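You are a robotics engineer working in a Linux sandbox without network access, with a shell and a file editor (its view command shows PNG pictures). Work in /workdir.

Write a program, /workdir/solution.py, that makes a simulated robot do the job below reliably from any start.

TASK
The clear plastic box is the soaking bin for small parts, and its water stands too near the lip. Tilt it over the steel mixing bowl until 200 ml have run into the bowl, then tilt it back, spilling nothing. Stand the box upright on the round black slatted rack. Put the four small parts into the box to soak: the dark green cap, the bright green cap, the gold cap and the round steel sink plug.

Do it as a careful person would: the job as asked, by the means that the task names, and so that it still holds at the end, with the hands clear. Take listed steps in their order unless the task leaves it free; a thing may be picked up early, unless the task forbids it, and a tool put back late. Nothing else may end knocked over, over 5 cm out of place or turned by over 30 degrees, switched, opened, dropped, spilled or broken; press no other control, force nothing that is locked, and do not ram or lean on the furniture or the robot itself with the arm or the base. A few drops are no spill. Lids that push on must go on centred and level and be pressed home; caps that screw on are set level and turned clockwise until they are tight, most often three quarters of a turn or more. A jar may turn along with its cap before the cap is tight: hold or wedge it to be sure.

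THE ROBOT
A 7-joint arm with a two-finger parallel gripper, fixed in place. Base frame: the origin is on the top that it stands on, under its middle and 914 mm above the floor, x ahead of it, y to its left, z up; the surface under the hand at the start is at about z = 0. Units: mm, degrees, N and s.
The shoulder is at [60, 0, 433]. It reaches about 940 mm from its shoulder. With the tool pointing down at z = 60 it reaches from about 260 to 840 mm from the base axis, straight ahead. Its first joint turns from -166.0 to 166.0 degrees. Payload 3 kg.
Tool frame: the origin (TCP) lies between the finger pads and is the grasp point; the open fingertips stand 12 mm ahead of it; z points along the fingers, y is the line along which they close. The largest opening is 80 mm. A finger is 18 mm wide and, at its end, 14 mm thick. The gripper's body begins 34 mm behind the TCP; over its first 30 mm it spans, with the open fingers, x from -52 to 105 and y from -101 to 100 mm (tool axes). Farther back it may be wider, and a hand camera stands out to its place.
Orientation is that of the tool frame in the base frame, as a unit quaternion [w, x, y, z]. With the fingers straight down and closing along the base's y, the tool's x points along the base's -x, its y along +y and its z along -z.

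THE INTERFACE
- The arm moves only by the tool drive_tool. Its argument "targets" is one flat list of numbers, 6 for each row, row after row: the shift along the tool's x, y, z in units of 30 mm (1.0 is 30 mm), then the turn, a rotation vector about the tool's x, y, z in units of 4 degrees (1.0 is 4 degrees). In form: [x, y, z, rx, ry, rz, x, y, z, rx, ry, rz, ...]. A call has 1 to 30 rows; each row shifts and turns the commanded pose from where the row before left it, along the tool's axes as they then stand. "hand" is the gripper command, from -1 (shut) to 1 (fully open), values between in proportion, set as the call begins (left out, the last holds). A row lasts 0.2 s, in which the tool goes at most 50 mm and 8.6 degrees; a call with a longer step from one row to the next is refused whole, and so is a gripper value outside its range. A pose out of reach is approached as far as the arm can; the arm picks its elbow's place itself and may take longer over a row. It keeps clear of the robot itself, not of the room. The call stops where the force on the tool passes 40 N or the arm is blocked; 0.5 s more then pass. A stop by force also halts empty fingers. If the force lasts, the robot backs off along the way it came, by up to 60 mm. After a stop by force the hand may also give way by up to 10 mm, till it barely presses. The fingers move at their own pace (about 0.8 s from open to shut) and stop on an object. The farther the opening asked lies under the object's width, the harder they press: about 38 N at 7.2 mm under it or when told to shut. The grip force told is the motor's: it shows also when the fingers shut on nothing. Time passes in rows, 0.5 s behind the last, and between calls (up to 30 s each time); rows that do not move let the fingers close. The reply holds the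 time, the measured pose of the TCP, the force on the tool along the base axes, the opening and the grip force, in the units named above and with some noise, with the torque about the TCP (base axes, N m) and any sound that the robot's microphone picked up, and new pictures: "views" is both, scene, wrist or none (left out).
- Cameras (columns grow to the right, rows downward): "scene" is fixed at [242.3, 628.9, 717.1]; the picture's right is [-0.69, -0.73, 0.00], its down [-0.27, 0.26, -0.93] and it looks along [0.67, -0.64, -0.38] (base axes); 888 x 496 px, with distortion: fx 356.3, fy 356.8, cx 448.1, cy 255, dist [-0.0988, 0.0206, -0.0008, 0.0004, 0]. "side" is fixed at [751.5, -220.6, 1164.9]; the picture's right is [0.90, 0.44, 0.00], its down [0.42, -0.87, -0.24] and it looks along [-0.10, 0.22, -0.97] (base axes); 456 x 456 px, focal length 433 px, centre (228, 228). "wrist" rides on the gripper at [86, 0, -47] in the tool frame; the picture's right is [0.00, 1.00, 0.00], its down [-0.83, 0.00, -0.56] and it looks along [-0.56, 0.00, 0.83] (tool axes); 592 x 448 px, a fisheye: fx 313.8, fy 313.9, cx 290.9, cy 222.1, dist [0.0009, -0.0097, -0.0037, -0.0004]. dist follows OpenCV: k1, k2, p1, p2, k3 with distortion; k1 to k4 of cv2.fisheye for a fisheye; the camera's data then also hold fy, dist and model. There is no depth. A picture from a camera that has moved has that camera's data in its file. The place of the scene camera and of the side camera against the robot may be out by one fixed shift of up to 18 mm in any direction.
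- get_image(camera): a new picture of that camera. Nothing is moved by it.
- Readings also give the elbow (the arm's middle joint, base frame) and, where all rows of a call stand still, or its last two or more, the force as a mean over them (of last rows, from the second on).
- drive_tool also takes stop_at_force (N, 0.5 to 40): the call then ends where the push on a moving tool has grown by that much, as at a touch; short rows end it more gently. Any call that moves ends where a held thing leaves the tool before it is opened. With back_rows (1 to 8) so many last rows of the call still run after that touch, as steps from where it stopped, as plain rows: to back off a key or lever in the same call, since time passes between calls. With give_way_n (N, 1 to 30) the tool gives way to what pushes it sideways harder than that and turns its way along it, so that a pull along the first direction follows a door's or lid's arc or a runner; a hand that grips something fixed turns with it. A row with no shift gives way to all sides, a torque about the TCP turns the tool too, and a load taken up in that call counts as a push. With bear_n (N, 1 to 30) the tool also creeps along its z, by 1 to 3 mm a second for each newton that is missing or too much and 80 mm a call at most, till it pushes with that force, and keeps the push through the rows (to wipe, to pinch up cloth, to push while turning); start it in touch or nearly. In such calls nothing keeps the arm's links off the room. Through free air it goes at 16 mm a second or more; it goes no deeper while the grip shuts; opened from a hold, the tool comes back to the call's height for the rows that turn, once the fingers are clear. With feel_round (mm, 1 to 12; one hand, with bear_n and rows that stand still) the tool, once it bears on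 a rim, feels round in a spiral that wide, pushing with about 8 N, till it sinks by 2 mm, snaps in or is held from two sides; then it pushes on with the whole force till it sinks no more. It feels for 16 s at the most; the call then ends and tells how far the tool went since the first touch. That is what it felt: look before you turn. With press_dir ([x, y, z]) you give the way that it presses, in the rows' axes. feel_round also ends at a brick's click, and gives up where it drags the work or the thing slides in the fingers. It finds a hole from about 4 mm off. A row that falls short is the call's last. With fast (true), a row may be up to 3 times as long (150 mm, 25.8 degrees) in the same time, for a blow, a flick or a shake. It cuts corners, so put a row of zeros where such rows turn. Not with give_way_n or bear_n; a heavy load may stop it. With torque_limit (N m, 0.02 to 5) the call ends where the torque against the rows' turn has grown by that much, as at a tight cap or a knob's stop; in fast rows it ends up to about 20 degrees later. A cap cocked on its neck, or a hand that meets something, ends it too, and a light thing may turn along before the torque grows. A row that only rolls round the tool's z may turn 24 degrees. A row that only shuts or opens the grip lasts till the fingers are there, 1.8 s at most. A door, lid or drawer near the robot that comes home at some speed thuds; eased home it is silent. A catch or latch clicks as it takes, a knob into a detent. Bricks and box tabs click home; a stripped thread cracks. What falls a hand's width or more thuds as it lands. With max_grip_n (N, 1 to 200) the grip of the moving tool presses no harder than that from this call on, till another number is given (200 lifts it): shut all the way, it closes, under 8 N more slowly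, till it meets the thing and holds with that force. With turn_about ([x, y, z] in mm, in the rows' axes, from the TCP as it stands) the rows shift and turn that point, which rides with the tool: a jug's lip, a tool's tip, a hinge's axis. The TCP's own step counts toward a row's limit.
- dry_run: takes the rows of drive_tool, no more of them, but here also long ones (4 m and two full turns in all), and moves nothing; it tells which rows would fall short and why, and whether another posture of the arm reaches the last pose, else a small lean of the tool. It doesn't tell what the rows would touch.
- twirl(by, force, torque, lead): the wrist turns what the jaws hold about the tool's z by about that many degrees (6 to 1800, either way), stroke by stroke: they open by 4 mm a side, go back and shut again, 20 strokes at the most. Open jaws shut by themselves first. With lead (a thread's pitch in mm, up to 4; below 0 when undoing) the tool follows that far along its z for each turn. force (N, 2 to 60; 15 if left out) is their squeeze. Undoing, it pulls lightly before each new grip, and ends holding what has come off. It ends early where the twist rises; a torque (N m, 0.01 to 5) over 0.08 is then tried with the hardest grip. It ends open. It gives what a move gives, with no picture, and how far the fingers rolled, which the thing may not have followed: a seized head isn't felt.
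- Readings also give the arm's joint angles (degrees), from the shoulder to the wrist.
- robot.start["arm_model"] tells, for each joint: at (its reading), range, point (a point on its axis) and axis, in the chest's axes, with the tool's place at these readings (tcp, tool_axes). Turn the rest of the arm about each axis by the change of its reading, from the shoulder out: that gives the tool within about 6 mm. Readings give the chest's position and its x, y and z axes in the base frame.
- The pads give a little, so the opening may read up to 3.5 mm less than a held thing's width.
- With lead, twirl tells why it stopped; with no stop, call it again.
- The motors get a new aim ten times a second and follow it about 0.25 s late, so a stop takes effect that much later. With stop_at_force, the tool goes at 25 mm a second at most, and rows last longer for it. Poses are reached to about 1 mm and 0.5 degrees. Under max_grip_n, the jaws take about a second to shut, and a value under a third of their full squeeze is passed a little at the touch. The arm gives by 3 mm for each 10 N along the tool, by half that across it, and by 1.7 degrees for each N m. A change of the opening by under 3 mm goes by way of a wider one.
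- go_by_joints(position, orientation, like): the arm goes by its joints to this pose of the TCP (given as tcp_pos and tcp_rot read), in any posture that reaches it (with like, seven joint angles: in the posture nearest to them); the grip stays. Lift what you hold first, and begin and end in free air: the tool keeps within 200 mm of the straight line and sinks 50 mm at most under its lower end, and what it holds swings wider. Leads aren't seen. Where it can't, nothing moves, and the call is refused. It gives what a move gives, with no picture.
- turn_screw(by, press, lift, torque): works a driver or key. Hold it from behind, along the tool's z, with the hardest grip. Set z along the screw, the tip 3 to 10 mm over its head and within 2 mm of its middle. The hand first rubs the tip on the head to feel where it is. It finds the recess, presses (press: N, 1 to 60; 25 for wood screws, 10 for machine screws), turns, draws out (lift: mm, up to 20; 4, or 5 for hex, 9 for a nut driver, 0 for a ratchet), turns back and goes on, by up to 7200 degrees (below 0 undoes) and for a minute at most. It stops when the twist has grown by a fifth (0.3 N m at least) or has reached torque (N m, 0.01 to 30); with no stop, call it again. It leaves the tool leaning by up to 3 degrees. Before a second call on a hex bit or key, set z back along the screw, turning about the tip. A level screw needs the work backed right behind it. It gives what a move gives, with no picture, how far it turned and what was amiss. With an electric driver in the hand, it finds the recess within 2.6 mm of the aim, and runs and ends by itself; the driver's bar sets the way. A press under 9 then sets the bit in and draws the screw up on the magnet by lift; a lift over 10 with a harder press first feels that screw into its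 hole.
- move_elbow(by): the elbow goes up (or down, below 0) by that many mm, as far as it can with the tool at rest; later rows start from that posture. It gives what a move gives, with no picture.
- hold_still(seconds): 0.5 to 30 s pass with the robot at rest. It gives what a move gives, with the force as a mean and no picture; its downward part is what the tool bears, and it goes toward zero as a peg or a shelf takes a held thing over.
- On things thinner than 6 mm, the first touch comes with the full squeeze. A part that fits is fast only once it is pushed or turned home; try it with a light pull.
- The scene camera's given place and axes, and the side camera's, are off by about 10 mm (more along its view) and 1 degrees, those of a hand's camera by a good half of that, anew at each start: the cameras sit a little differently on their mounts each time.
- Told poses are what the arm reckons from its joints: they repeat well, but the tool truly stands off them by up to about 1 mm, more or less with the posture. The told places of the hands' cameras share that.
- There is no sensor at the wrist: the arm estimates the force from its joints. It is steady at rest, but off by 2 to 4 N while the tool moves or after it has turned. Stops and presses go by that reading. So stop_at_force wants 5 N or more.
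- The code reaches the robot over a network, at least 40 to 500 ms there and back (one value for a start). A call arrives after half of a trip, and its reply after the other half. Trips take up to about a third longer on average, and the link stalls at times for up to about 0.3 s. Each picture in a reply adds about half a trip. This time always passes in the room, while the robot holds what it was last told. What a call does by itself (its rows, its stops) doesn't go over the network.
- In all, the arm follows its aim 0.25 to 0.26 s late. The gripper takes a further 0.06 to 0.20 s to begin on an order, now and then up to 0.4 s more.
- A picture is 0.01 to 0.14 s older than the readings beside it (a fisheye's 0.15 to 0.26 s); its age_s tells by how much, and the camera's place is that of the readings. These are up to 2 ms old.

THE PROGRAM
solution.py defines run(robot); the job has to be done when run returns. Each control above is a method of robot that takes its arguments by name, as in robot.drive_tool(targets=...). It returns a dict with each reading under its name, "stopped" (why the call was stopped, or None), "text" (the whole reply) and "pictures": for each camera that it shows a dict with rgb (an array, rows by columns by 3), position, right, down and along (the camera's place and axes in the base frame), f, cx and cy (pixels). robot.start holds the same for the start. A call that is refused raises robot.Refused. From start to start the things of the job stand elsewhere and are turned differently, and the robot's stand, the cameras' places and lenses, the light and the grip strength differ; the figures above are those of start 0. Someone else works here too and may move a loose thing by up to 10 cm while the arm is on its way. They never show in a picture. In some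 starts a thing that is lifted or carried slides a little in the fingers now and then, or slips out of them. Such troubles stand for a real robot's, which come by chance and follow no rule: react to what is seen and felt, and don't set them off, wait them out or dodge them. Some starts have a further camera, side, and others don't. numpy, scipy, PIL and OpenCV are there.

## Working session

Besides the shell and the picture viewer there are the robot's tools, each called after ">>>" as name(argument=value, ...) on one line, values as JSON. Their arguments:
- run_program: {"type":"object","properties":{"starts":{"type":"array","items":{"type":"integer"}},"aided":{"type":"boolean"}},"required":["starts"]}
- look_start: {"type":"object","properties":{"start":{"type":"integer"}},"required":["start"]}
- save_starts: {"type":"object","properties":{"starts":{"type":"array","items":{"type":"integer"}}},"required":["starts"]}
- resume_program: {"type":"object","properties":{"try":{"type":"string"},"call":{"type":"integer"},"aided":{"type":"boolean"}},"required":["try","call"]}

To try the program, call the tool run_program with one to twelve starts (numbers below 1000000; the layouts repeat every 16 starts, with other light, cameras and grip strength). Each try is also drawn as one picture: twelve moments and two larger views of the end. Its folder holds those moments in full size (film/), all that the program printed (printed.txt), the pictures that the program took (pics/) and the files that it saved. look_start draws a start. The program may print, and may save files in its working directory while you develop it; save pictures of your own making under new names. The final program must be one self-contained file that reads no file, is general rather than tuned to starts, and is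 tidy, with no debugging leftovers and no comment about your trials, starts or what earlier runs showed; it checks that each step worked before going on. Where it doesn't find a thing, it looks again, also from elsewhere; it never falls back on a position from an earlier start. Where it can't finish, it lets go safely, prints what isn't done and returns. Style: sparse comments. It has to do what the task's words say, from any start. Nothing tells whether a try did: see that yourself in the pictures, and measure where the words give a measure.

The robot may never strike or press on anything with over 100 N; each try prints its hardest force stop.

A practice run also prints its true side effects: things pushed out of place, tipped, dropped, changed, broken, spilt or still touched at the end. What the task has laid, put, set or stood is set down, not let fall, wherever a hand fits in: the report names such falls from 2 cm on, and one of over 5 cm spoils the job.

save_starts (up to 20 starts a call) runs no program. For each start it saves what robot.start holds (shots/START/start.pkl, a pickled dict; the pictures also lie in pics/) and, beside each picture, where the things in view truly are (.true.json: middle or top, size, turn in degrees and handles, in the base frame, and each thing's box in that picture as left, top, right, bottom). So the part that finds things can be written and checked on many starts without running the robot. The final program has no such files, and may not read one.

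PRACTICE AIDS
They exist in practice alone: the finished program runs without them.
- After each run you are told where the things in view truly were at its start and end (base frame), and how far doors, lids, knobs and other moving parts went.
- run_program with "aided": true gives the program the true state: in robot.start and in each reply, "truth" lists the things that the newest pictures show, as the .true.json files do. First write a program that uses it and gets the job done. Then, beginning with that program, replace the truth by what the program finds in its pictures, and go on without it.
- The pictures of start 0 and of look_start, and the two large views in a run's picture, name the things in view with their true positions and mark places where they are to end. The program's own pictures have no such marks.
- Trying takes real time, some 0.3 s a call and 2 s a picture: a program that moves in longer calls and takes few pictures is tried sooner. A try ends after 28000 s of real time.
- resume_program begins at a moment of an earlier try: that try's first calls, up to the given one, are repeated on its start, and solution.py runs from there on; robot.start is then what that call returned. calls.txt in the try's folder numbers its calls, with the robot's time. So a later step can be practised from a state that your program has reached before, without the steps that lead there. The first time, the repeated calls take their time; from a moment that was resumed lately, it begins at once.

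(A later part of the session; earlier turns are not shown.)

View /workdir/v/m.png

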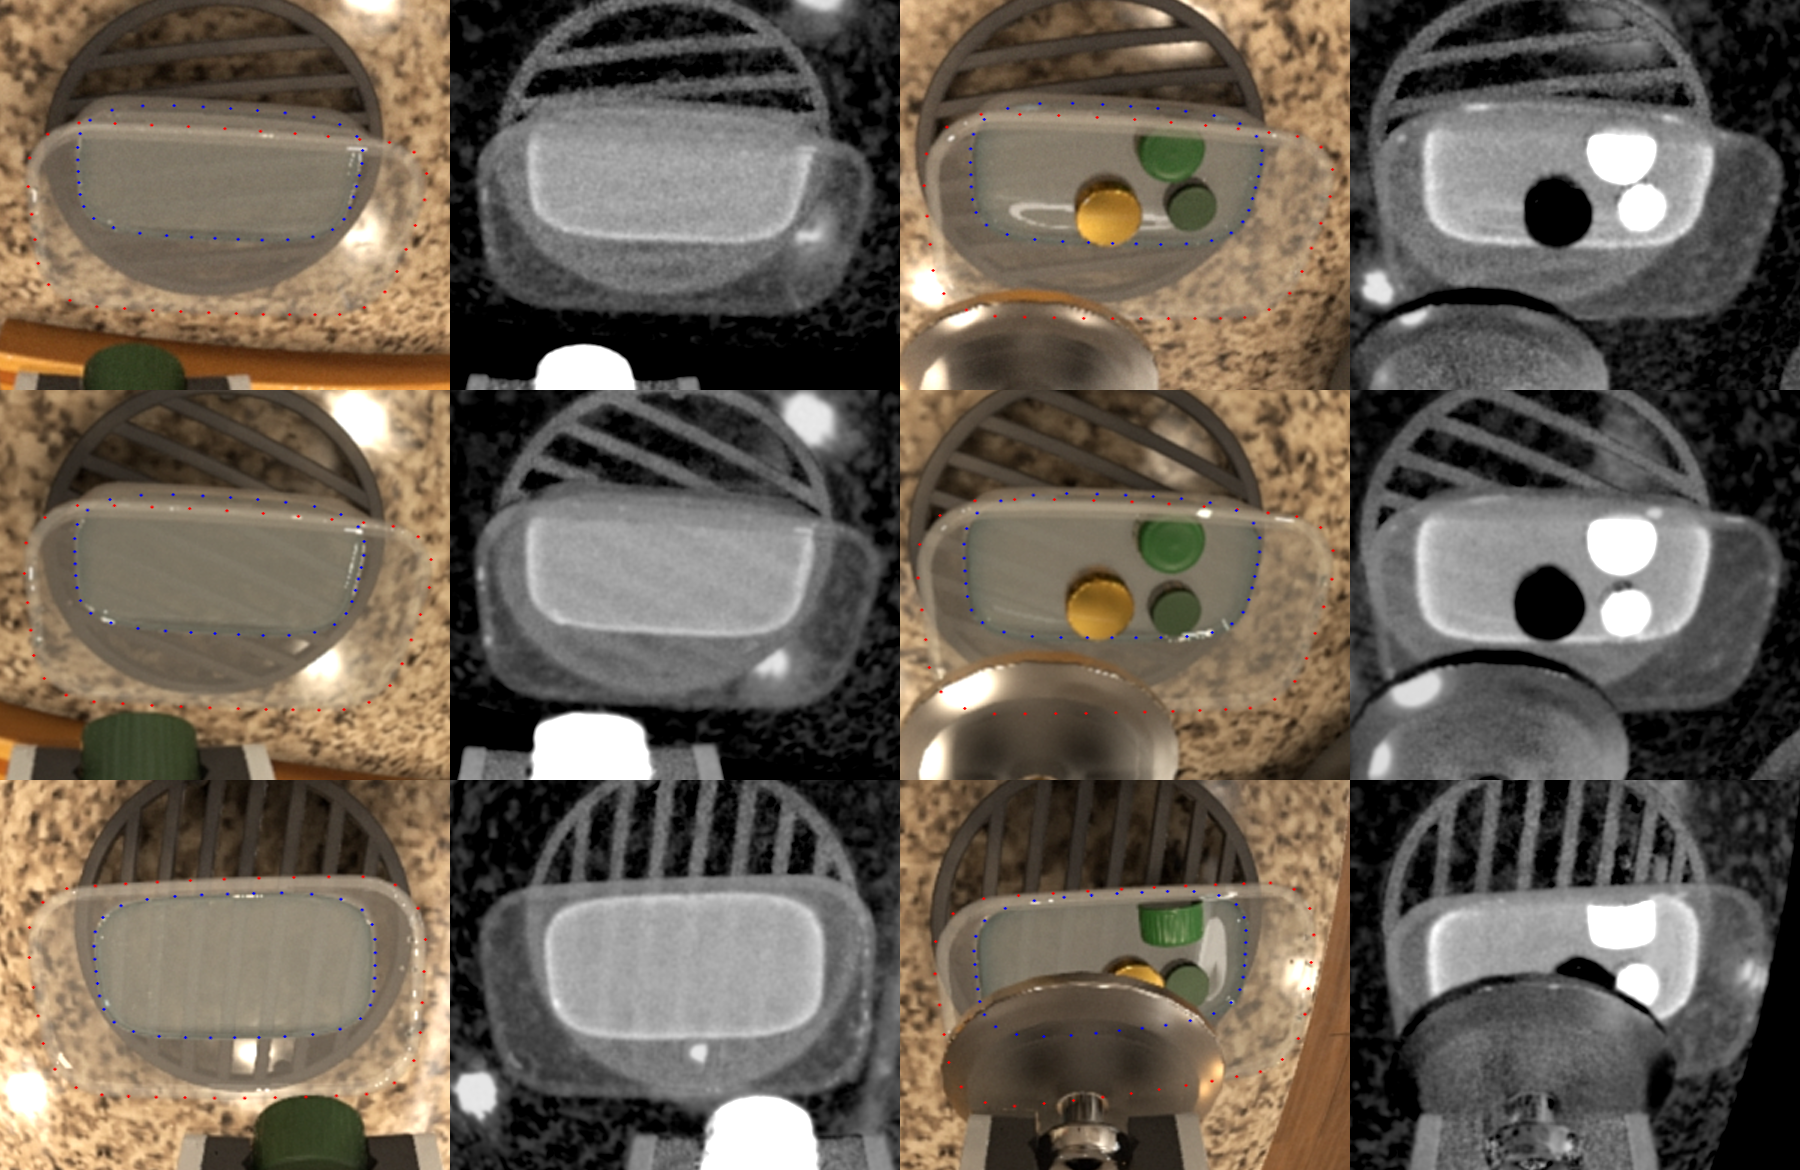

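```bash
cd /workdir && ls && wc -l src/*.py && cat mk.sh && cat src/a_head.py src/b_camera.py
```

```text
ana.py
cam.py
dev.py
e1.py
e2.py
e3.py
e4.py
e5.py
e6.py
kin.py
lib.py
mk.sh
mont.py
pics
runs
shots
solution.py
src
start0
summ.py
t.py
tap.py
v
   43 src/a_head.py
  136 src/b_camera.py
  139 src/c_find.py
  173 src/d_motion.py
   24 src/e_box.py
  312 src/f_job.py
  827 total
cd /workdir; if [ "$1" = final ]; then cat src/*.py > solution.py; else cat src/*.py tap.py > solution.py; fi; python3 -m pyflakes solution.py 2>/dev/null | head; python3 -c "import ast;ast.parse(open('/workdir/solution.py').read())"
"""Pour 200 ml from the soaking box into the bowl, stand the box on the rack and put four small parts into it."""
import itertools
from dataclasses import dataclass

import cv2
import numpy as np
from scipy import ndimage
from scipy.optimize import brentq, least_squares, minimize
from scipy.spatial.transform import Rotation


# ---------------------------------------------------------------- geometry

def turn(x=0.0, y=0.0, z=0.0):
    return Rotation.from_rotvec([x, y, z], degrees=True).as_matrix()


def rotvec(matrix):
    return Rotation.from_matrix(matrix).as_rotvec(degrees=True)


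def wrap(angle, low=-180.0, period=360.0):
    return (angle - low) % period + low


def at(point, z):
    return np.array([point[0], point[1], z], float)


def circle(n):
    a = np.arange(n) * 2 * np.pi / n
    return np.stack([np.cos(a), np.sin(a), np.zeros(n)], 1)


def grid(centre, half, step, z=0.0):
    ticks = np.arange(-half, half + step / 2, step)
    x, y = np.meshgrid(centre[0] + ticks, centre[1] + ticks)
    return np.dstack([x, y, np.full_like(x, z)])


def blur(image, sigma):
    return cv2.GaussianBlur(image, (0, 0), sigma)


# ---------------------------------------------------------------- wrist camera

def tones(rgb):
    """Logarithmic lightness, greenness and yellowness."""
    red, green, blue = np.moveaxis(np.log(rgb + 8), -1, 0)
    return np.dstack([np.log(rgb.mean(2) + 8), green - red, (red + green) / 2 - blue])


class View:
    """A wrist picture. `mount` is the shared correction of the camera's place and axes."""

    def __init__(self, picture, opening, mount, neutral=None):
        self.rgb = picture["rgb"].astype(np.float32)
        self.told_place = np.array(picture["position"], float)
        self.told_axes = np.array([picture["right"], picture["down"], picture["along"]], float).T
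        self.focal = np.array([picture["f"], picture["fy"]])
        self.middle = np.array([picture["cx"], picture["cy"]])
        self.dist = np.array(picture["dist"], float)
        self.mount = mount
        self.clear = self.unhidden(opening)
        self.tones = tones(self.rgb)
        self.neutral = self.counter_tone() if neutral is None else neutral
        self.tones -= self.neutral
        self.soft = blur(self.tones, 0.8)

    def pose(self, mount=None):
        mount = self.mount if mount is None else mount
        return self.told_place + self.told_axes @ mount[:3], self.told_axes @ turn(*mount[3:])

    def bend(self, angle):
        return angle * np.polyval([*self.dist[::-1], 1.0], angle * angle)

    def lens(self, local):
        radius = np.hypot(local[..., 0], local[..., 1]) + 1e-9
        angle = np.minimum(np.arctan2(radius, local[..., 2]), 1.4)
        return self.middle + self.focal * local[..., :2] * (self.bend(angle) / radius)[..., None]

    def project(self, points):
        place, axes = self.pose()
        return self.lens((points - place) @ axes)

    def hit(self, pixels, z=0.0, mount=None):
        flat = (np.asarray(pixels, float) - self.middle) / self.focal
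        radius = np.linalg.norm(flat, axis=-1, keepdims=True) + 1e-9
        angle = radius.copy()
        for _ in range(6):
            angle += radius - self.bend(angle)
        place, axes = self.pose(mount)
        rays = np.concatenate([flat / radius * np.sin(angle), np.cos(angle)], -1) @ axes.T
        return place + rays * ((z - place[2]) / np.minimum(rays[..., 2], -0.02))[..., None]

    def unhidden(self, opening):
        rows, columns = self.rgb.shape[:2]
        mask = np.zeros((rows, columns), np.uint8)
        cv2.circle(mask, tuple(int(v) for v in self.middle), int(1.01 * self.focal[0]), 1, -1)
        mask[:3] = mask[:, :3] = mask[:, -3:] = 0
        mask[int(0.87 * rows):] = 0
        for side in (-1, 1):
            corners = [(x, side * (opening / 2 + y), z) for x in (-13, 13)
                       for y, z in ((-4, 15), (18, 15), (-4, -34), (32, -34), (32, -20))]
            pixels = self.lens((np.array(corners) - CAMERA_PLACE) @ CAMERA_AXES)
            cv2.fillConvexPoly(mask, cv2.convexHull(pixels.astype(np.int32)), 0)
        return mask

    def hide(self, points):
        """Leave out what a held thing covers."""
        cv2.fillConvexPoly(self.clear, cv2.convexHull(self.project(points).astype(np.int32)), 0)
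        return self

    def counter_tone(self):
        """Tones of the speckled counter, which has more grain in all directions than anything else."""
        light = blur(self.tones[..., 0], 1.0)
        gx, gy = cv2.Sobel(light, -1, 1, 0), cv2.Sobel(light, -1, 0, 1)
        xx, yy, xy = (blur(np.clip(v, -0.3, 0.3), 6.0) for v in (gx * gx, gy * gy, gx * gy))
        grain = (xx + yy - np.hypot(xx - yy, 2 * xy)) * self.clear * (light > np.log(45))
        return np.median(self.tones[grain > np.percentile(grain, 90)], axis=0)

    def sample(self, points, image=None):
        """Values of the picture at world points (rows x columns x 3), and which of them are in sight."""
        pixels = self.project(points).astype(np.float32)
        image = self.rgb if image is None else image
        values = cv2.remap(image, pixels, None, cv2.INTER_LINEAR, borderMode=cv2.BORDER_REPLICATE)
        return values, cv2.remap(self.clear, pixels, None, cv2.INTER_NEAREST) > 0


CAMERA_PLACE = np.array([86.0, 0.0, -47.0])
CAMERA_AXES = np.array([[0.0, -0.8268, -0.5625], [1.0, 0.0, 0.0], [0.0, -0.5625, 0.8268]])


def tie_points(first, second):
    """Pixels of the same spots of the counter's grain in two views."""
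    low, high = sorted((first, second), key=lambda v: v.told_place[2])
    step = float(np.clip(high.told_place[2] / 330, 0.7, 1.6))
    centre = (2 * low.hit(low.middle) + high.hit(high.middle)) / 3
    points = grid(centre, 260 * step, step)
    images, seen = [], np.ones(points.shape[:2], np.uint8)
    for view in (first, second):
        values, clear = view.sample(points)
        grey = np.log(values.mean(2) + 10)
        images.append(blur(grey, 1.0) - blur(grey, 6.0))
        seen &= clear
    half, reach = 16, int(22 / step)
    margin = half + reach
    seen = cv2.erode(seen, np.ones((2 * half + 1,) * 2, np.uint8))
    pairs = []
    for i, j in itertools.product(range(margin, len(points) - margin, 26), repeat=2):
        if not seen[i, j]:
            continue
        patch = images[0][i - half:i + half + 1, j - half:j + half + 1]
        field = images[1][i - margin:i + margin + 1, j - margin:j + margin + 1]
        match = cv2.matchTemplate(field, patch, cv2.TM_CCOEFF_NORMED)
        _, best, _, (u, v) = cv2.minMaxLoc(match)
        if best < 0.7 or not (0 < u < 2 * reach and 0 < v < 2 * reach):
            continue
        shift = [u - reach + vertex(match[v, u - 1:u + 2]), v - reach + vertex(match[v - 1:v + 2, u]), 0]
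        cv2.circle(match, (u, v), 5, 0, -1)
        if match.max() < best - 0.2:
            pairs.append((first.project(points[i, j]), second.project(points[i, j] + step * np.array(shift))))
    return first, second, np.array(pairs).reshape(-1, 2, 2), step


def vertex(three):
    return 0.5 * (three[0] - three[2]) / min(three[0] - 2 * three[1] + three[2], -1e-9)


def fit_mount(ties, guess):
    """The correction of the camera's mount that makes the views agree on the counter."""
    def misfit(mount):
        gaps = [(a.hit(pixels[:, 0], 0, mount) - b.hit(pixels[:, 1], 0, mount))[:, :2].ravel() / step
                for a, b, pixels, step in ties if len(pixels)]
        return np.concatenate(gaps + [mount / [10, 10, 10, 1, 1, 1]])

    rough = least_squares(misfit, guess, loss="soft_l1", f_scale=1.0).x
    return least_squares(misfit, rough, loss="cauchy", f_scale=0.7).x
```

```bash
cd /workdir && cat src/c_find.py src/d_motion.py
```

```text
# ---------------------------------------------------------------- finding things

def ramp(value, low, high):
    return np.clip((value - low) / (high - low), 0, 1)


@dataclass(frozen=True)
class Kind:
    """A thing's outline, its colour against the counter and the change of tones across its edge."""
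    name: str
    length: float
    width: float
    low: float
    high: float
    colour: callable
    edge: tuple
    squareness: float = 2.0

    def outline(self, n=72, grow=0.0):
        return oval(self.length + grow, self.width + grow, self.squareness, n)


def oval(length, width, squareness, n):
    rays = circle(n) * [length, width, 0]
    return rays / np.linalg.norm(rays[:, :2] / [length, width], squareness, axis=1, keepdims=True)


def greyish(light, green, yellow):
    return ramp(green, 0.025, 0.06) * ramp(yellow, -0.06, -0.11) * ramp(green, 0.26, 0.2)


DARK_CAP = Kind("dark green cap", 11.8, 11.8, 2, 15.5,
                lambda l, g, y: ramp(g, 0.1, 0.2) * ramp(g, 0.55, 0.42) * ramp(y, -0.28, -0.18), (0, 5, 0))
BRIGHT_CAP = Kind("bright green cap", 15.2, 15.2, 3, 16, lambda l, g, y: ramp(g, 0.25, 0.4), (0, 3, 0))
GOLD_CAP = Kind("gold cap", 15.4, 15.4, 2, 19.4, lambda l, g, y: ramp(y, 0.12, 0.3) * ramp(g, -0.3, -0.2), (0, 0, 3))
PLUG = Kind("sink plug", 33.1, 33.1, 3.5, 2.5, lambda l, g, y: greyish(l, g, y) * ramp(l, -0.6, -0.3), (0, 6, -5))
RACK = Kind("rack", 89.7, 89.7, 11.5, 16, lambda l, g, y: ramp(l, -0.25, -0.55) * ramp(y, 0.1, 0.02), (-1.5, 3, -3))
BOWL = Kind("mixing bowl", 129.8, 129.8, 124, 123, greyish, (0, 7, -7))
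BOX = Kind("box", 71.8, 37.7, 35.1, 35.1, lambda l, g, y: greyish(l, g, y) * ramp(l, -0.5, -0.3), (-1.5, 12, -6), 4.0)
PARTS = (DARK_CAP, BRIGHT_CAP, GOLD_CAP, PLUG)


@dataclass
class Sighting:
    place: np.ndarray
    yaw: float = 0.0
    score: float = 0.0


def candidates(kind, views, centre, half, count=5):
    """Places where the colour fills the outline and stops at it, best first."""
    step = max(kind.width / 9, 2.0)
    border = float(np.clip(kind.width / 2, 10, 25))
    points = grid(centre, half + kind.length + 2 * border, step, (kind.low + kind.high) / 2)
    maps = []
    for view in views:
        colour, clear = view.sample(points, blur(kind.colour(*np.moveaxis(view.tones, -1, 0)), 1.0))
        distance = np.linalg.norm(points - view.told_place, axis=2)
        weight = (clear * (view.told_place[2] > 0.5 * distance) * 400 / np.maximum(distance, 250)).astype(np.float32)
        maps.append((colour * weight, weight))
    colour, weight = np.sum(maps, axis=0)
    yaws = [0] if kind.length == kind.width else range(0, 180, 10)
    scores = []
    for yaw in yaws:
        inner, outer, far = (stamp(kind.outline(grow=g) @ turn(z=yaw).T, kind.length + 2 * border, step)
                             for g in (0, border / 3, border * 4 / 3))
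        inside, ring = (cv2.filter2D(colour, -1, k / k.sum()) / (cv2.filter2D(weight, -1, k / k.sum()) + 0.03)
                        for k in (inner, far - outer))
        seen = cv2.filter2D((weight > 0).astype(np.float32), -1, inner / inner.sum())
        scores.append((inside - ring) * ramp(seen, 0.2, 0.6))
    best = np.max(scores, axis=0) * (np.abs(points[..., :2] - centre[:2]).max(2) <= half)
    peaks = np.argwhere((best == ndimage.maximum_filter(best, int(1.5 * kind.length / step))) & (best > 0.15))
    found = [Sighting(at(points[i, j], 0), yaws[int(np.argmax([s[i, j] for s in scores]))], best[i, j])
             for i, j in peaks]
    return sorted(found, key=lambda s: -s.score)[:count]


def stamp(outline, half, step):
    n = int(half / step) + 1
    image = np.zeros((2 * n + 1,) * 2, np.float32)
    return cv2.fillConvexPoly(image, np.round(16 * (outline[:, :2] / step + n)).astype(np.int32), 1, shift=4)


def across(view, points, tangents, offsets, image=None):
    """Tones at pixel offsets outside (+) and inside (-) a contour that runs anticlockwise from above."""
    pixels = view.project(points)
    along = view.project(points + 0.1 * tangents) - pixels
    outward = np.stack([-along[:, 1], along[:, 0]], 1) / (np.linalg.norm(along, axis=1, keepdims=True) + 1e-9)
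    spots = (pixels + np.reshape(offsets, (-1, 1, 1)) * outward).astype(np.float32)
    values = cv2.remap(view.soft if image is None else image, spots, None, cv2.INTER_LINEAR,
                       borderMode=cv2.BORDER_REPLICATE)
    return values, (cv2.remap(view.clear, spots, None, cv2.INTER_NEAREST) > 0).all(0)


def edge_fit(kind, view, place, yaw, gap):
    """Summed edge strength along the outline's part in sight, and that part's share."""
    ring = kind.outline() @ turn(z=yaw).T
    tangents = np.roll(ring, -1, 0) - np.roll(ring, 1, 0)
    points = ring + place
    near = np.cross(tangents, view.told_place - points)[:, 2] < 0
    points[:, 2] += np.where(near, kind.low, kind.high)
    values, clear = across(view, points, tangents, [-gap, gap])
    return np.tanh((values[0] - values[1]) @ kind.edge)[clear].sum() / len(ring), clear.mean()


def refine(kind, views, guess):
    views = [v for v in views if edge_fit(kind, v, guess.place, guess.yaw, 2)[1] > 0.15]
    if not views:
        return Sighting(guess.place, guess.yaw, 0.0)
    free = 2 if kind.length == kind.width else 3

    def score(x, gap):
        place = np.array([x[0], x[1], guess.place[2]])
        strength, share = np.sum([edge_fit(kind, v, place, x[2] if free == 3 else 0, gap) for v in views], axis=0)
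        return strength / max(share, 0.35)

    x = np.array([guess.place[0], guess.place[1], guess.yaw])[:free]
    if free == 3:
        x = max((x + step for step in itertools.product((-6, 0, 6), repeat=3)), key=lambda x: score(x, 5.0))
    for gap, size in ((4.0, max(kind.width / 8, 4)), (1.5, 1.5)):
        x = climb(lambda x: score(x, gap), x, [size] * free)
    return Sighting(at(x, guess.place[2]), x[2] if free == 3 else 0.0, score(x, 1.5))


def climb(score, start, sizes):
    simplex = np.vstack([start, start + np.diag(sizes)])
    options = dict(initial_simplex=simplex, xatol=0.05, fatol=1e-3, maxfev=100 * len(start))
    return minimize(lambda x: -score(x), start, method="Nelder-Mead", options=options).x



def sightings(kind, views, centre, half):
    """Refined candidates, best first."""
    found = []
    for guess in candidates(kind, views, centre, half, 4):
        found.append(refine(kind, views, guess))
        found[-1].score *= guess.score
    return sorted(found, key=lambda s: -s.score)

# ---------------------------------------------------------------- moving

SHOULDER = np.array([60.0, 0.0, 433.0])
DOWN = np.diag([-1.0, 1.0, -1.0])
YAW_RANGE = (-110.0, 200.0)     # of the hand against its bearing
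SPAN = 712.0                    # from shoulder to wrist
FOLDED = (172.0, -29.0)         # elbow and wrist


class NotDone(Exception):
    pass


def bearing(point):
    return np.degrees(np.arctan2(point[1], point[0] - SHOULDER[0]))


def apart(first, second):
    return np.hypot(first[0] - second[0], first[1] - second[1])


def polar(azimuth, radius, z):
    return at(SHOULDER, z) + turn(z=azimuth)[:, 0] * radius


def pointing(yaw, lean=0.0):
    return turn(z=yaw) @ turn(y=-lean) @ DOWN


def coordinates(place, axes):
    """Bearing, radius, height, yaw against the bearing and the two angles of lean."""
    azimuth = bearing(place)
    local = turn(z=-azimuth) @ axes @ DOWN
    lean = np.cross([0, 0, 1], local[:, 2])
    lean *= np.degrees(np.arccos(min(local[2, 2], 1.0))) / max(np.linalg.norm(lean), 1e-9)
    yaw = wrap(rotvec(turn(*-lean) @ local)[2], np.mean(YAW_RANGE) - 180)
    return np.array([azimuth, apart(place, SHOULDER), place[2], yaw, lean[0], lean[1]])


def pose_at(azimuth, radius, z, yaw, lean_x, lean_y):
    return polar(azimuth, radius, z), turn(z=azimuth) @ turn(lean_x, lean_y) @ pointing(yaw)


def wrist_span(place, axes):
    hub = (place - SHOULDER) @ axes - [0, 0, 207]
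    return np.hypot(np.hypot(hub[0], hub[1]) - 88, hub[2])


def posture(place, axes):
    """Rough joint angles with the elbow on top."""
    outward = turn(z=bearing(place))[:, 0]
    lean = np.arctan2(-axes[:, 2] @ outward, -axes[2, 2])
    ahead = apart(place, SHOULDER) + 207 * np.sin(lean) - 88 * np.cos(lean)
    above = place[2] - SHOULDER[2] + 207 * np.cos(lean) + 88 * np.sin(lean)
    upper, fore, span = 326.6, 392.8, np.clip(np.hypot(ahead, above), 70, 719)
    shoulder = np.degrees(np.arctan2(ahead, above) - np.arccos((upper**2 + span**2 - fore**2) / (2 * upper * span))) - 14.6
    elbow = 206.8 - np.degrees(np.arccos((upper**2 + fore**2 - span**2) / (2 * upper * fore)))
    wrist = 180 - shoulder - elbow + np.degrees(lean)
    return np.array([bearing(place), shoulder, 0, elbow, 0, wrist, -coordinates(place, axes)[3]])


def cramp(place, axes):
    """Degrees by which the elbow or the wrist would fold too far."""
    joints = posture(place, axes)
    return max(joints[3] - FOLDED[0], FOLDED[1] - joints[5])


def stretch(place, axes):
    return wrist_span(place, axes) - SPAN


def within_reach(place, axes):
    """The pose, leant about the TCP by as little as the arm needs."""
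    for excess, lean in ((cramp, 40), (stretch, -40)):
        if excess(place, axes) > 0:
            most = turn(z=bearing(place))[:, 1] * lean
            if excess(place, turn(*most) @ axes) < 0:
                most *= brentq(lambda share: excess(place, turn(*share * most) @ axes), 0, 1, xtol=1e-3)
            return place, turn(*most) @ axes
    return place, axes


def paced(path, speed, spin):
    """Poses along path(0..1), in pieces that fit a call and start and end softly. Speeds are per row."""
    marks = np.linspace(0, 1, 61)
    poses = [path(mark) for mark in marks]
    steps = [max(np.linalg.norm(b[0] - a[0]) / speed, np.linalg.norm(rotvec(a[1].T @ b[1])) / spin, 1e-6)
             for a, b in zip(poses, poses[1:])]
    way = np.append(0, np.cumsum(steps))
    count = int(way[-1] // 24) + 1
    rows = np.arange(1, int(np.ceil(way[-1] / count)) + 4)
    pace = np.cumsum(np.minimum(np.minimum(rows, rows[::-1]), 4))
    return [[path(mark) for mark in np.interp((piece + pace / pace[-1]) * way[-1] / count, way, marks)]
            for piece in range(count)]


class Arm:
    def __init__(self, robot):
        self.robot = robot
        self.read(robot.start)

    def read(self, reply):
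        self.place = np.array(reply["tcp_pos"], float)
        self.axes = Rotation.from_quat(np.roll(reply["tcp_rot"], -1)).as_matrix()
        self.opening = reply["grip_width"]
        self.stopped = reply["stopped"]

    def rows(self, poses):
        poses = [(self.place, self.axes), *poses]
        return [float(value) for (place, axes), (to, onto) in zip(poses, poses[1:])
                for value in (*(to - place) @ axes / 30, *rotvec(axes.T @ onto) / 4)]

    def follow(self, path, speed=40.0, spin=7.0, **options):
        """Tells whether the end of the path was reached."""
        for poses in paced(path, speed, spin):
            self.read(self.robot.drive_tool(targets=self.rows(poses), **options))
            if self.stopped or np.linalg.norm(self.place - poses[-1][0]) > 8:
                return False
        return True

    def go(self, place, axes=None, **options):
        start = coordinates(self.place, self.axes)
        end = coordinates(*within_reach(place, self.axes if axes is None else axes))
        return self.follow(lambda t: within_reach(*pose_at(*start + t * (end - start))), **options)

    def swing(self, place, axes):
        """Goes through free air by the joints, which puts the elbow back on top."""
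        place, axes = within_reach(place, axes)
        try:
            self.read(self.robot.go_by_joints(position=place.tolist(), like=posture(place, axes).tolist(),
                                              orientation=np.roll(Rotation.from_matrix(axes).as_quat(), 1).tolist()))
        except self.robot.Refused:
            return self.go(place, axes)
        return not self.stopped

    def feel(self, place, axes=None, force=8.0, speed=5.0):
        return self.go(place, axes, speed=speed, stop_at_force=force)

    def rise(self, z, **options):
        return self.place[2] > z - 5 or self.go(at(self.place, z), **options)

    def grip(self, opening):
        self.read(self.robot.drive_tool(targets=[0.0] * 30, hand=float(np.clip(opening / 40 - 1, -1, 1))))

    def picture(self):
        self.read(reply := self.robot.drive_tool(targets=[0.0] * 6, views="wrist"))
        return reply["pictures"]["wrist"]


# ---------------------------------------------------------------- keeping clear

def clearance(place, axes, opening, obstacles):
    """Room round the hand, and round its way in along its fingers."""
    points = (obstacles - place) @ axes
    x, y, z = points[:, 0], np.abs(points[:, 1]), points[:, 2]
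    body = np.max([np.abs(x) - 52, y - 101, z + 34], axis=0)
    camera = np.max([np.abs(x - 55) - 50, y - 45, z + 34], axis=0)
    fingers = np.max([np.abs(x) - 10, y - opening / 2 - np.interp(z, [-23, -6], [27, 14]), z - 12], axis=0)
    lowest = place[2] + min(axes[2] @ [u, v, -34] for u in (-52, 105) for v in (-101, 101))
    return min(body.min(), camera.min(), fingers.min(), lowest)


def ease_of(place, axes, opening, obstacles, enough=25.0):
    """How well a pose suits the arm; below zero it is a squeeze."""
    _, _, _, yaw, *lean = coordinates(place, axes)
    overdrawn = max(YAW_RANGE[0] - yaw, yaw - YAW_RANGE[1], cramp(place, axes), stretch(place, axes), 0)
    room = min(clearance(place, axes, opening, obstacles), enough)
    return room - 3 * overdrawn - 0.4 * np.linalg.norm(lean) - 0.01 * abs(yaw - 30)


STAND = np.vstack([np.linspace([155, -195, z], [155, 195, z], 27) for z in (75, 102)]
                  + [90 * circle(24) + at(SHOULDER, z) for z in (150, 210)])
```

```bash
cd /workdir && cat src/e_box.py src/f_job.py
```

```text
# ---------------------------------------------------------------- the box and its water

RIM_HEIGHT = 59.0
FLOOR = 3.0
WALL_SLOPE = np.tan(np.radians(5))
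LIP = np.array([-78.0, 0.0, RIM_HEIGHT])


def rounded(length, width, radius, n):
    a = np.linspace(0, np.pi / 2, 12)
    corner = np.stack([length - radius + radius * np.cos(a), width - radius + radius * np.sin(a)], 1)
    loop = np.vstack([corner, corner[::-1] * [-1, 1], -corner, corner[::-1] * [1, -1], corner[:1]])
    way = np.append(0, np.cumsum(np.linalg.norm(np.diff(loop, axis=0), axis=1)))
    marks = np.arange(n) * way[-1] / n
    return np.stack([np.interp(marks, way, loop[:, 0]), np.interp(marks, way, loop[:, 1]), np.zeros(n)], 1)


def waterline(level, n=72):
    return BOX.outline(n, (level - BOX.high) * WALL_SLOPE) + [0, 0, level]


RIM = rounded(81, 45, 24, 144) + [0, 0, RIM_HEIGHT]
SHELL = np.vstack([RIM[::2], waterline(30, 36) * [1.04, 1.08, 1], waterline(0, 36) * [1.04, 1.08, 1]])

# ---------------------------------------------------------------- the job

POUR_ML = 200.0
RACK_TOP = 18.0
TRAVEL = 175.0                  # height of the TCP between things
CARRY = 150.0                   # height of the box's foot on its way
PINCH = np.array([0.0, 39.5, 46.5]), turn(x=-5) @ DOWN


@dataclass(frozen=True)
class Handling:
    """Where a part is gripped, and where in the box it is lowered, how far it then slides and the hand's yaw."""
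    width: float
    height: float
    spot: tuple
    slide: float = 0.0
    yaw: float = 90.0


HANDLING = {DARK_CAP: Handling(24, 18, (-31, 15)), BRIGHT_CAP: Handling(31, 19, (-27, -15)),
            GOLD_CAP: Handling(32, 20, (2, 15), -14), PLUG: Handling(20, 26, (33, 0))}


class Job:
    def __init__(self, robot):
        self.arm = Arm(robot)
        self.mount = np.zeros(6)
        self.ties = []
        self.neutral = None
        self.seen = {}
        self.hold = None        # the box's place and axes in the tool frame
        self.box = None         # the box's place and axes where it stands

    def move(self, place, axes=None, **options):
        if not self.arm.go(place, axes, **options):
            raise NotDone(f"the arm was held up ({self.arm.stopped or 'out of reach'})")

    def travel(self, place, axes):
        if not (self.arm.rise(TRAVEL) and self.arm.swing(place, axes)):
            raise NotDone(f"the arm was held up ({self.arm.stopped or 'out of reach'})")

    # ---- looking

    def view(self):
        return View(self.arm.picture(), self.arm.opening, self.mount, self.neutral)

    def calibrate(self, pairs):
        self.ties += [tie_points(*pair) for pair in pairs]
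        self.mount[:] = fit_mount(self.ties, self.mount)

    def survey(self, azimuths=(-40, 0, 40), radius=480, z=430):
        views = []
        for azimuth in azimuths if bearing(self.arm.place) < 0 else azimuths[::-1]:
            self.travel(polar(azimuth, radius, z), pointing(azimuth, -15))
            views.append(self.view())
        return views

    def look_at(self, place, z=260.0, yaw=0.0):
        azimuth, radius = bearing(place), apart(place, SHOULDER)
        stand = np.clip(radius - 30, 330, 700)
        lean = np.clip(np.degrees(np.arctan2(radius - stand + 86, z + 47)) - 20, -20, 0)
        self.travel(polar(azimuth, stand, z), turn(z=azimuth) @ turn(y=-lean) @ pointing(yaw))
        return self.view()

    def spot(self, kind, views, near, half):
        found = sightings(kind, views, near, half)
        if found and found[0].score > 0.22:
            self.seen[kind] = found[0]
            return found[0]

    def find(self, kind):
        z = 340 if kind is BOWL else 260
        for guess in self.guesses(kind):
            if found := self.spot(kind, [self.look_at(guess.place, z)], guess.place, 170):
                return found
        raise NotDone(f"the {kind.name} was not found")

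    def guesses(self, kind):
        if kind in self.seen:
            yield self.seen.pop(kind)
        for where in ((-40, 0, 40), 480, 430), ((-55, -20, 20, 60), 600, 380):
            yield from sightings(kind, self.survey(*where), (550, 100), 650)

    def get_bearings(self):
        start = View(self.arm.robot.start["pictures"]["wrist"], self.arm.opening, self.mount)
        views = self.survey()
        self.neutral = np.median([view.neutral for view in views], axis=0)
        self.calibrate([(start, view) for view in views] + list(zip(views, views[1:])))
        for kind in (BOX, BOWL, RACK, *PARTS):
            for found in sightings(kind, [start] + views, (550, 100), 650)[:1]:
                self.seen[kind] = found
        self.find(RACK)
        self.find(BOWL)
        place = self.find(BOX).place
        close = [self.look_at(place, 190, 0), self.look_at(place, 190, 100)]
        nearest = min(views, key=lambda view: apart(view.told_place, place))
        self.calibrate([close, (close[0], nearest), (close[1], nearest)])
        self.spot(BOX, close[1:], place, 170)

    def obstacles(self, but=None, box=None):
        points = [STAND]
        for kind, found in self.seen.items():
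            if kind not in (but, BOX):
                points.append(kind.outline(int(kind.width / 2) + 8, 1) + at(found.place, kind.high + 2))
                if kind is BOWL:
                    points.append(115 * circle(60) + at(found.place, 70))
                if kind is PLUG:
                    points.append(10 * circle(8) + at(found.place, 27))
        if box:
            points.append(box[0] + SHELL @ box[1].T + [0, 0, 2])
        return np.vstack(points)

    # ---- the box

    def hand_for(self, place, axes):
        """The tool's pose that holds the box at this pose."""
        tool = axes @ self.hold[1].T
        return place - tool @ self.hold[0], tool

    def held_box(self):
        return self.arm.place + self.arm.axes @ self.hold[0], self.arm.axes @ self.hold[1]

    def pinch_pose(self, found):
        poses = [(found.place + turn(z=yaw) @ PINCH[0], turn(z=yaw) @ PINCH[1]) for yaw in (found.yaw, found.yaw + 180)]
        obstacles = self.obstacles()
        return max(poses, key=lambda pose: ease_of(*pose, 36, obstacles))

    def take_box(self):
        for _ in range(5):
            found = self.seen.get(BOX) or self.find(BOX)
            place, axes = self.pinch_pose(found)
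            self.travel(at(place, 190), axes)
            self.move(at(place, 150), axes, hand=-0.1)
            again = self.spot(BOX, [self.view()], found.place, 40)
            if again and apart(again.place, found.place) < 15:
                place, axes = self.pinch_pose(again)
                self.move(at(place, 85), axes)
                self.view()
                if self.arm.feel(place, axes):
                    self.view()
                    self.arm.grip(0)
                    self.view()
                    if 1.0 < self.arm.opening < 6:
                        self.hold = -PINCH[0] @ PINCH[1], PINCH[1].T
                        self.home = self.held_box()
                        self.move(at(place, place[2] + CARRY), speed=20)
                        self.view()
                        return
                    self.arm.grip(36)
            self.arm.rise(190)
            self.find(BOX)
        raise NotDone("the box could not be gripped")

    def view_past_box(self):
        view = self.view()
        place, axes = self.held_box()
        return view.hide(place + SHELL @ axes.T)

    def pour_pose(self, lip, yaw, tilt):
        axes = turn(z=yaw) @ turn(y=-tilt)
        below = ((SHELL - LIP) @ axes.T)[:, 2].min()
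        return self.hand_for(at(lip, BOWL.high + 17 - below) - axes @ LIP, axes)

    def pour_plan(self, bowl):
        """The lip's place over the bowl and the box's yaw."""
        azimuth, radius = bearing(bowl), apart(bowl, SHOULDER)
        for short in range(10, 96, 3):
            lip = polar(azimuth, radius - short, 0) + turn(z=azimuth)[:, 1] * 15
            if all(wrist_span(*self.pour_pose(lip, azimuth + 80, tilt)) < SPAN - 3 for tilt in (0, 25, 50)):
                return lip, azimuth + 80
        raise NotDone("the bowl is out of reach")

    def pour(self):
        lip, yaw = self.pour_plan(self.seen[BOWL].place)
        self.move(*self.pour_pose(lip, yaw, 0), speed=28, spin=5)
        self.spot(BOWL, [self.view_past_box()], self.seen[BOWL].place, 130)
        lip, yaw = self.pour_plan(self.seen[BOWL].place)
        self.move(*self.pour_pose(lip, yaw, 0), speed=28, spin=5)
        tilts = (0, 15, 32, TILT, 0)
        for a, b in zip(tilts, tilts[1:]):
            self.arm.follow(lambda t: self.pour_pose(lip, yaw, a + t * (b - a)), spin=0.6 if 15 <= a < b else 2)
            if b == TILT:
                self.arm.read(self.arm.robot.hold_still(seconds=6))
            if b == 0:
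                self.arm.read(self.arm.robot.hold_still(seconds=2))
            self.view()

    def stand_plan(self, rack):
        """The box's pose on the rack that leaves the most room for the rest of the job."""
        def room(box):
            around = self.obstacles(RACK)
            eases = [ease_of(*self.hand_for(*box), 30, around), self.drop_pose(box, BRIGHT_CAP)[0],
                     self.drop_pose(box, GOLD_CAP)[0], self.drop_pose(box, PLUG)[0]]
            eases += [self.pick_pose(kind, box)[0] for kind in PARTS
                      if kind in self.seen and apart(self.seen[kind].place, rack) < 240]
            return min(eases) + 0.1 * sum(eases)

        azimuth, radius = bearing(rack), apart(rack, SHOULDER)
        place = polar(azimuth, np.clip(235, radius, radius + 15), RACK_TOP)
        return max(((place, turn(z=azimuth + yaw)) for yaw in range(-105, 200, 15)), key=room)

    def stand_box(self):
        rack = self.seen[RACK].place
        azimuth = bearing(rack)
        lookout = polar(azimuth, max(apart(rack, SHOULDER) + 150, 400), CARRY), turn(z=azimuth + 90)
        self.move(*self.hand_for(*lookout), speed=28, spin=5)
        self.spot(RACK, [self.view_past_box()], rack, 150)
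        box = self.stand_plan(self.seen[RACK].place)
        place, axes = self.hand_for(*box)
        self.move(place + [0, 0, 80], axes, speed=28, spin=5)
        self.view_past_box()
        self.move(place + [0, 0, 30], axes, speed=20)
        self.view_past_box()
        self.arm.feel(place + [0, 0, 5], axes)
        self.arm.feel(place - [0, 0, 5], axes, force=5, speed=1)
        self.box = self.held_box()
        self.arm.grip(26)
        self.hold = None
        self.move(self.arm.place + [0, 0, 40], speed=10)
        self.arm.rise(TRAVEL)
        self.view()

    # ---- the parts

    def pick_pose(self, kind, box, avoid=()):
        handling = HANDLING[kind]
        place = at(self.seen[kind].place, handling.height)
        obstacles = self.obstacles(kind, box)
        obstacles = obstacles[np.linalg.norm(obstacles - place, axis=1) < 260]
        obstacles = np.vstack([obstacles, STAND[:1]])
        poses = [within_reach(place, pointing(bearing(place) + yaw, lean))
                 for yaw in range(-105, 200, 15) for lean in (0, -10, 10, -20, 20)]
        return max(((ease_of(*pose, handling.width + 24, obstacles), pose) for pose in poses), key=lambda p: p[0])

    def drop_pose(self, box, kind):
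        """As deep in the box as the gripper's body lets the fingers go."""
        handling = HANDLING[kind]
        rim = box[0] + RIM @ box[1].T + [0, 0, 2]
        obstacles = self.obstacles(kind)
        options = []
        for yaw in rotvec(box[1])[2] + handling.yaw + np.array([0, 180]):
            for z in range(31, 70):
                pose = within_reach(box[0] + box[1] @ [*handling.spot, z], pointing(yaw))
                if ((rim - pose[0]) @ pose[1])[:, 2][np.abs((rim - pose[0]) @ pose[1][:, 0]) < 52].min() > -31:
                    break
            options.append((ease_of(*pose, 0, obstacles[obstacles[:, 2] > 40]), pose))
        return max(options, key=lambda option: option[0])

    def pick(self, kind):
        handling = HANDLING[kind]
        for _ in range(5):
            found = self.find(kind)
            place, axes = self.pick_pose(kind, self.box)[1]
            self.travel(place - 160 * axes[:, 2], axes)
            for back in (130, 50):
                self.move(place - back * axes[:, 2], axes, hand=(handling.width + 24) / 40 - 1)
                again = self.spot(kind, [self.view()], found.place, 40)
                if not again or apart(again.place, found.place) > 15:
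                    break
                found = again
                place = at(found.place, handling.height)
            else:
                self.move(place - 35 * axes[:, 2], axes)
                if self.arm.feel(place, axes):
                    self.arm.grip(0)
                    self.view()
                    self.arm.go(place - 160 * axes[:, 2], axes, speed=25)
                    if abs(self.arm.opening - handling.width) < 6:
                        return
                    self.arm.grip(handling.width + 24)
            self.arm.go(place - 160 * axes[:, 2], axes)
        raise NotDone(f"the {kind.name} could not be picked up")

    def soak(self, kind):
        handling = HANDLING[kind]
        for _ in range(3):
            self.pick(kind)
            place, axes = self.drop_pose(self.box, kind)[1]
            self.arm.swing(at(place, TRAVEL), axes)
            self.view()
            if self.arm.opening < 10:
                continue
            self.arm.go(at(place, 112), axes)
            if self.arm.feel(place, axes, force=6) and handling.slide:
                self.arm.feel(place + handling.slide * self.box[1][:, 0], axes, force=6, speed=3)
            self.view()
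            self.arm.grip(self.arm.opening + 7)
            self.arm.go(at(self.arm.place, 100), speed=12)
            self.arm.rise(TRAVEL)
            self.view()
            del self.seen[kind]
            return

    def run(self):
        self.get_bearings()
        self.take_box()
        self.pour()
        self.stand_box()
        for kind in PARTS:
            self.soak(kind)
        self.look_at(self.box[0], 200)


TILT = 44


def run(robot):
    try:
        Job(robot).run()
    except NotDone as why:
        print("Not done:", why)
```

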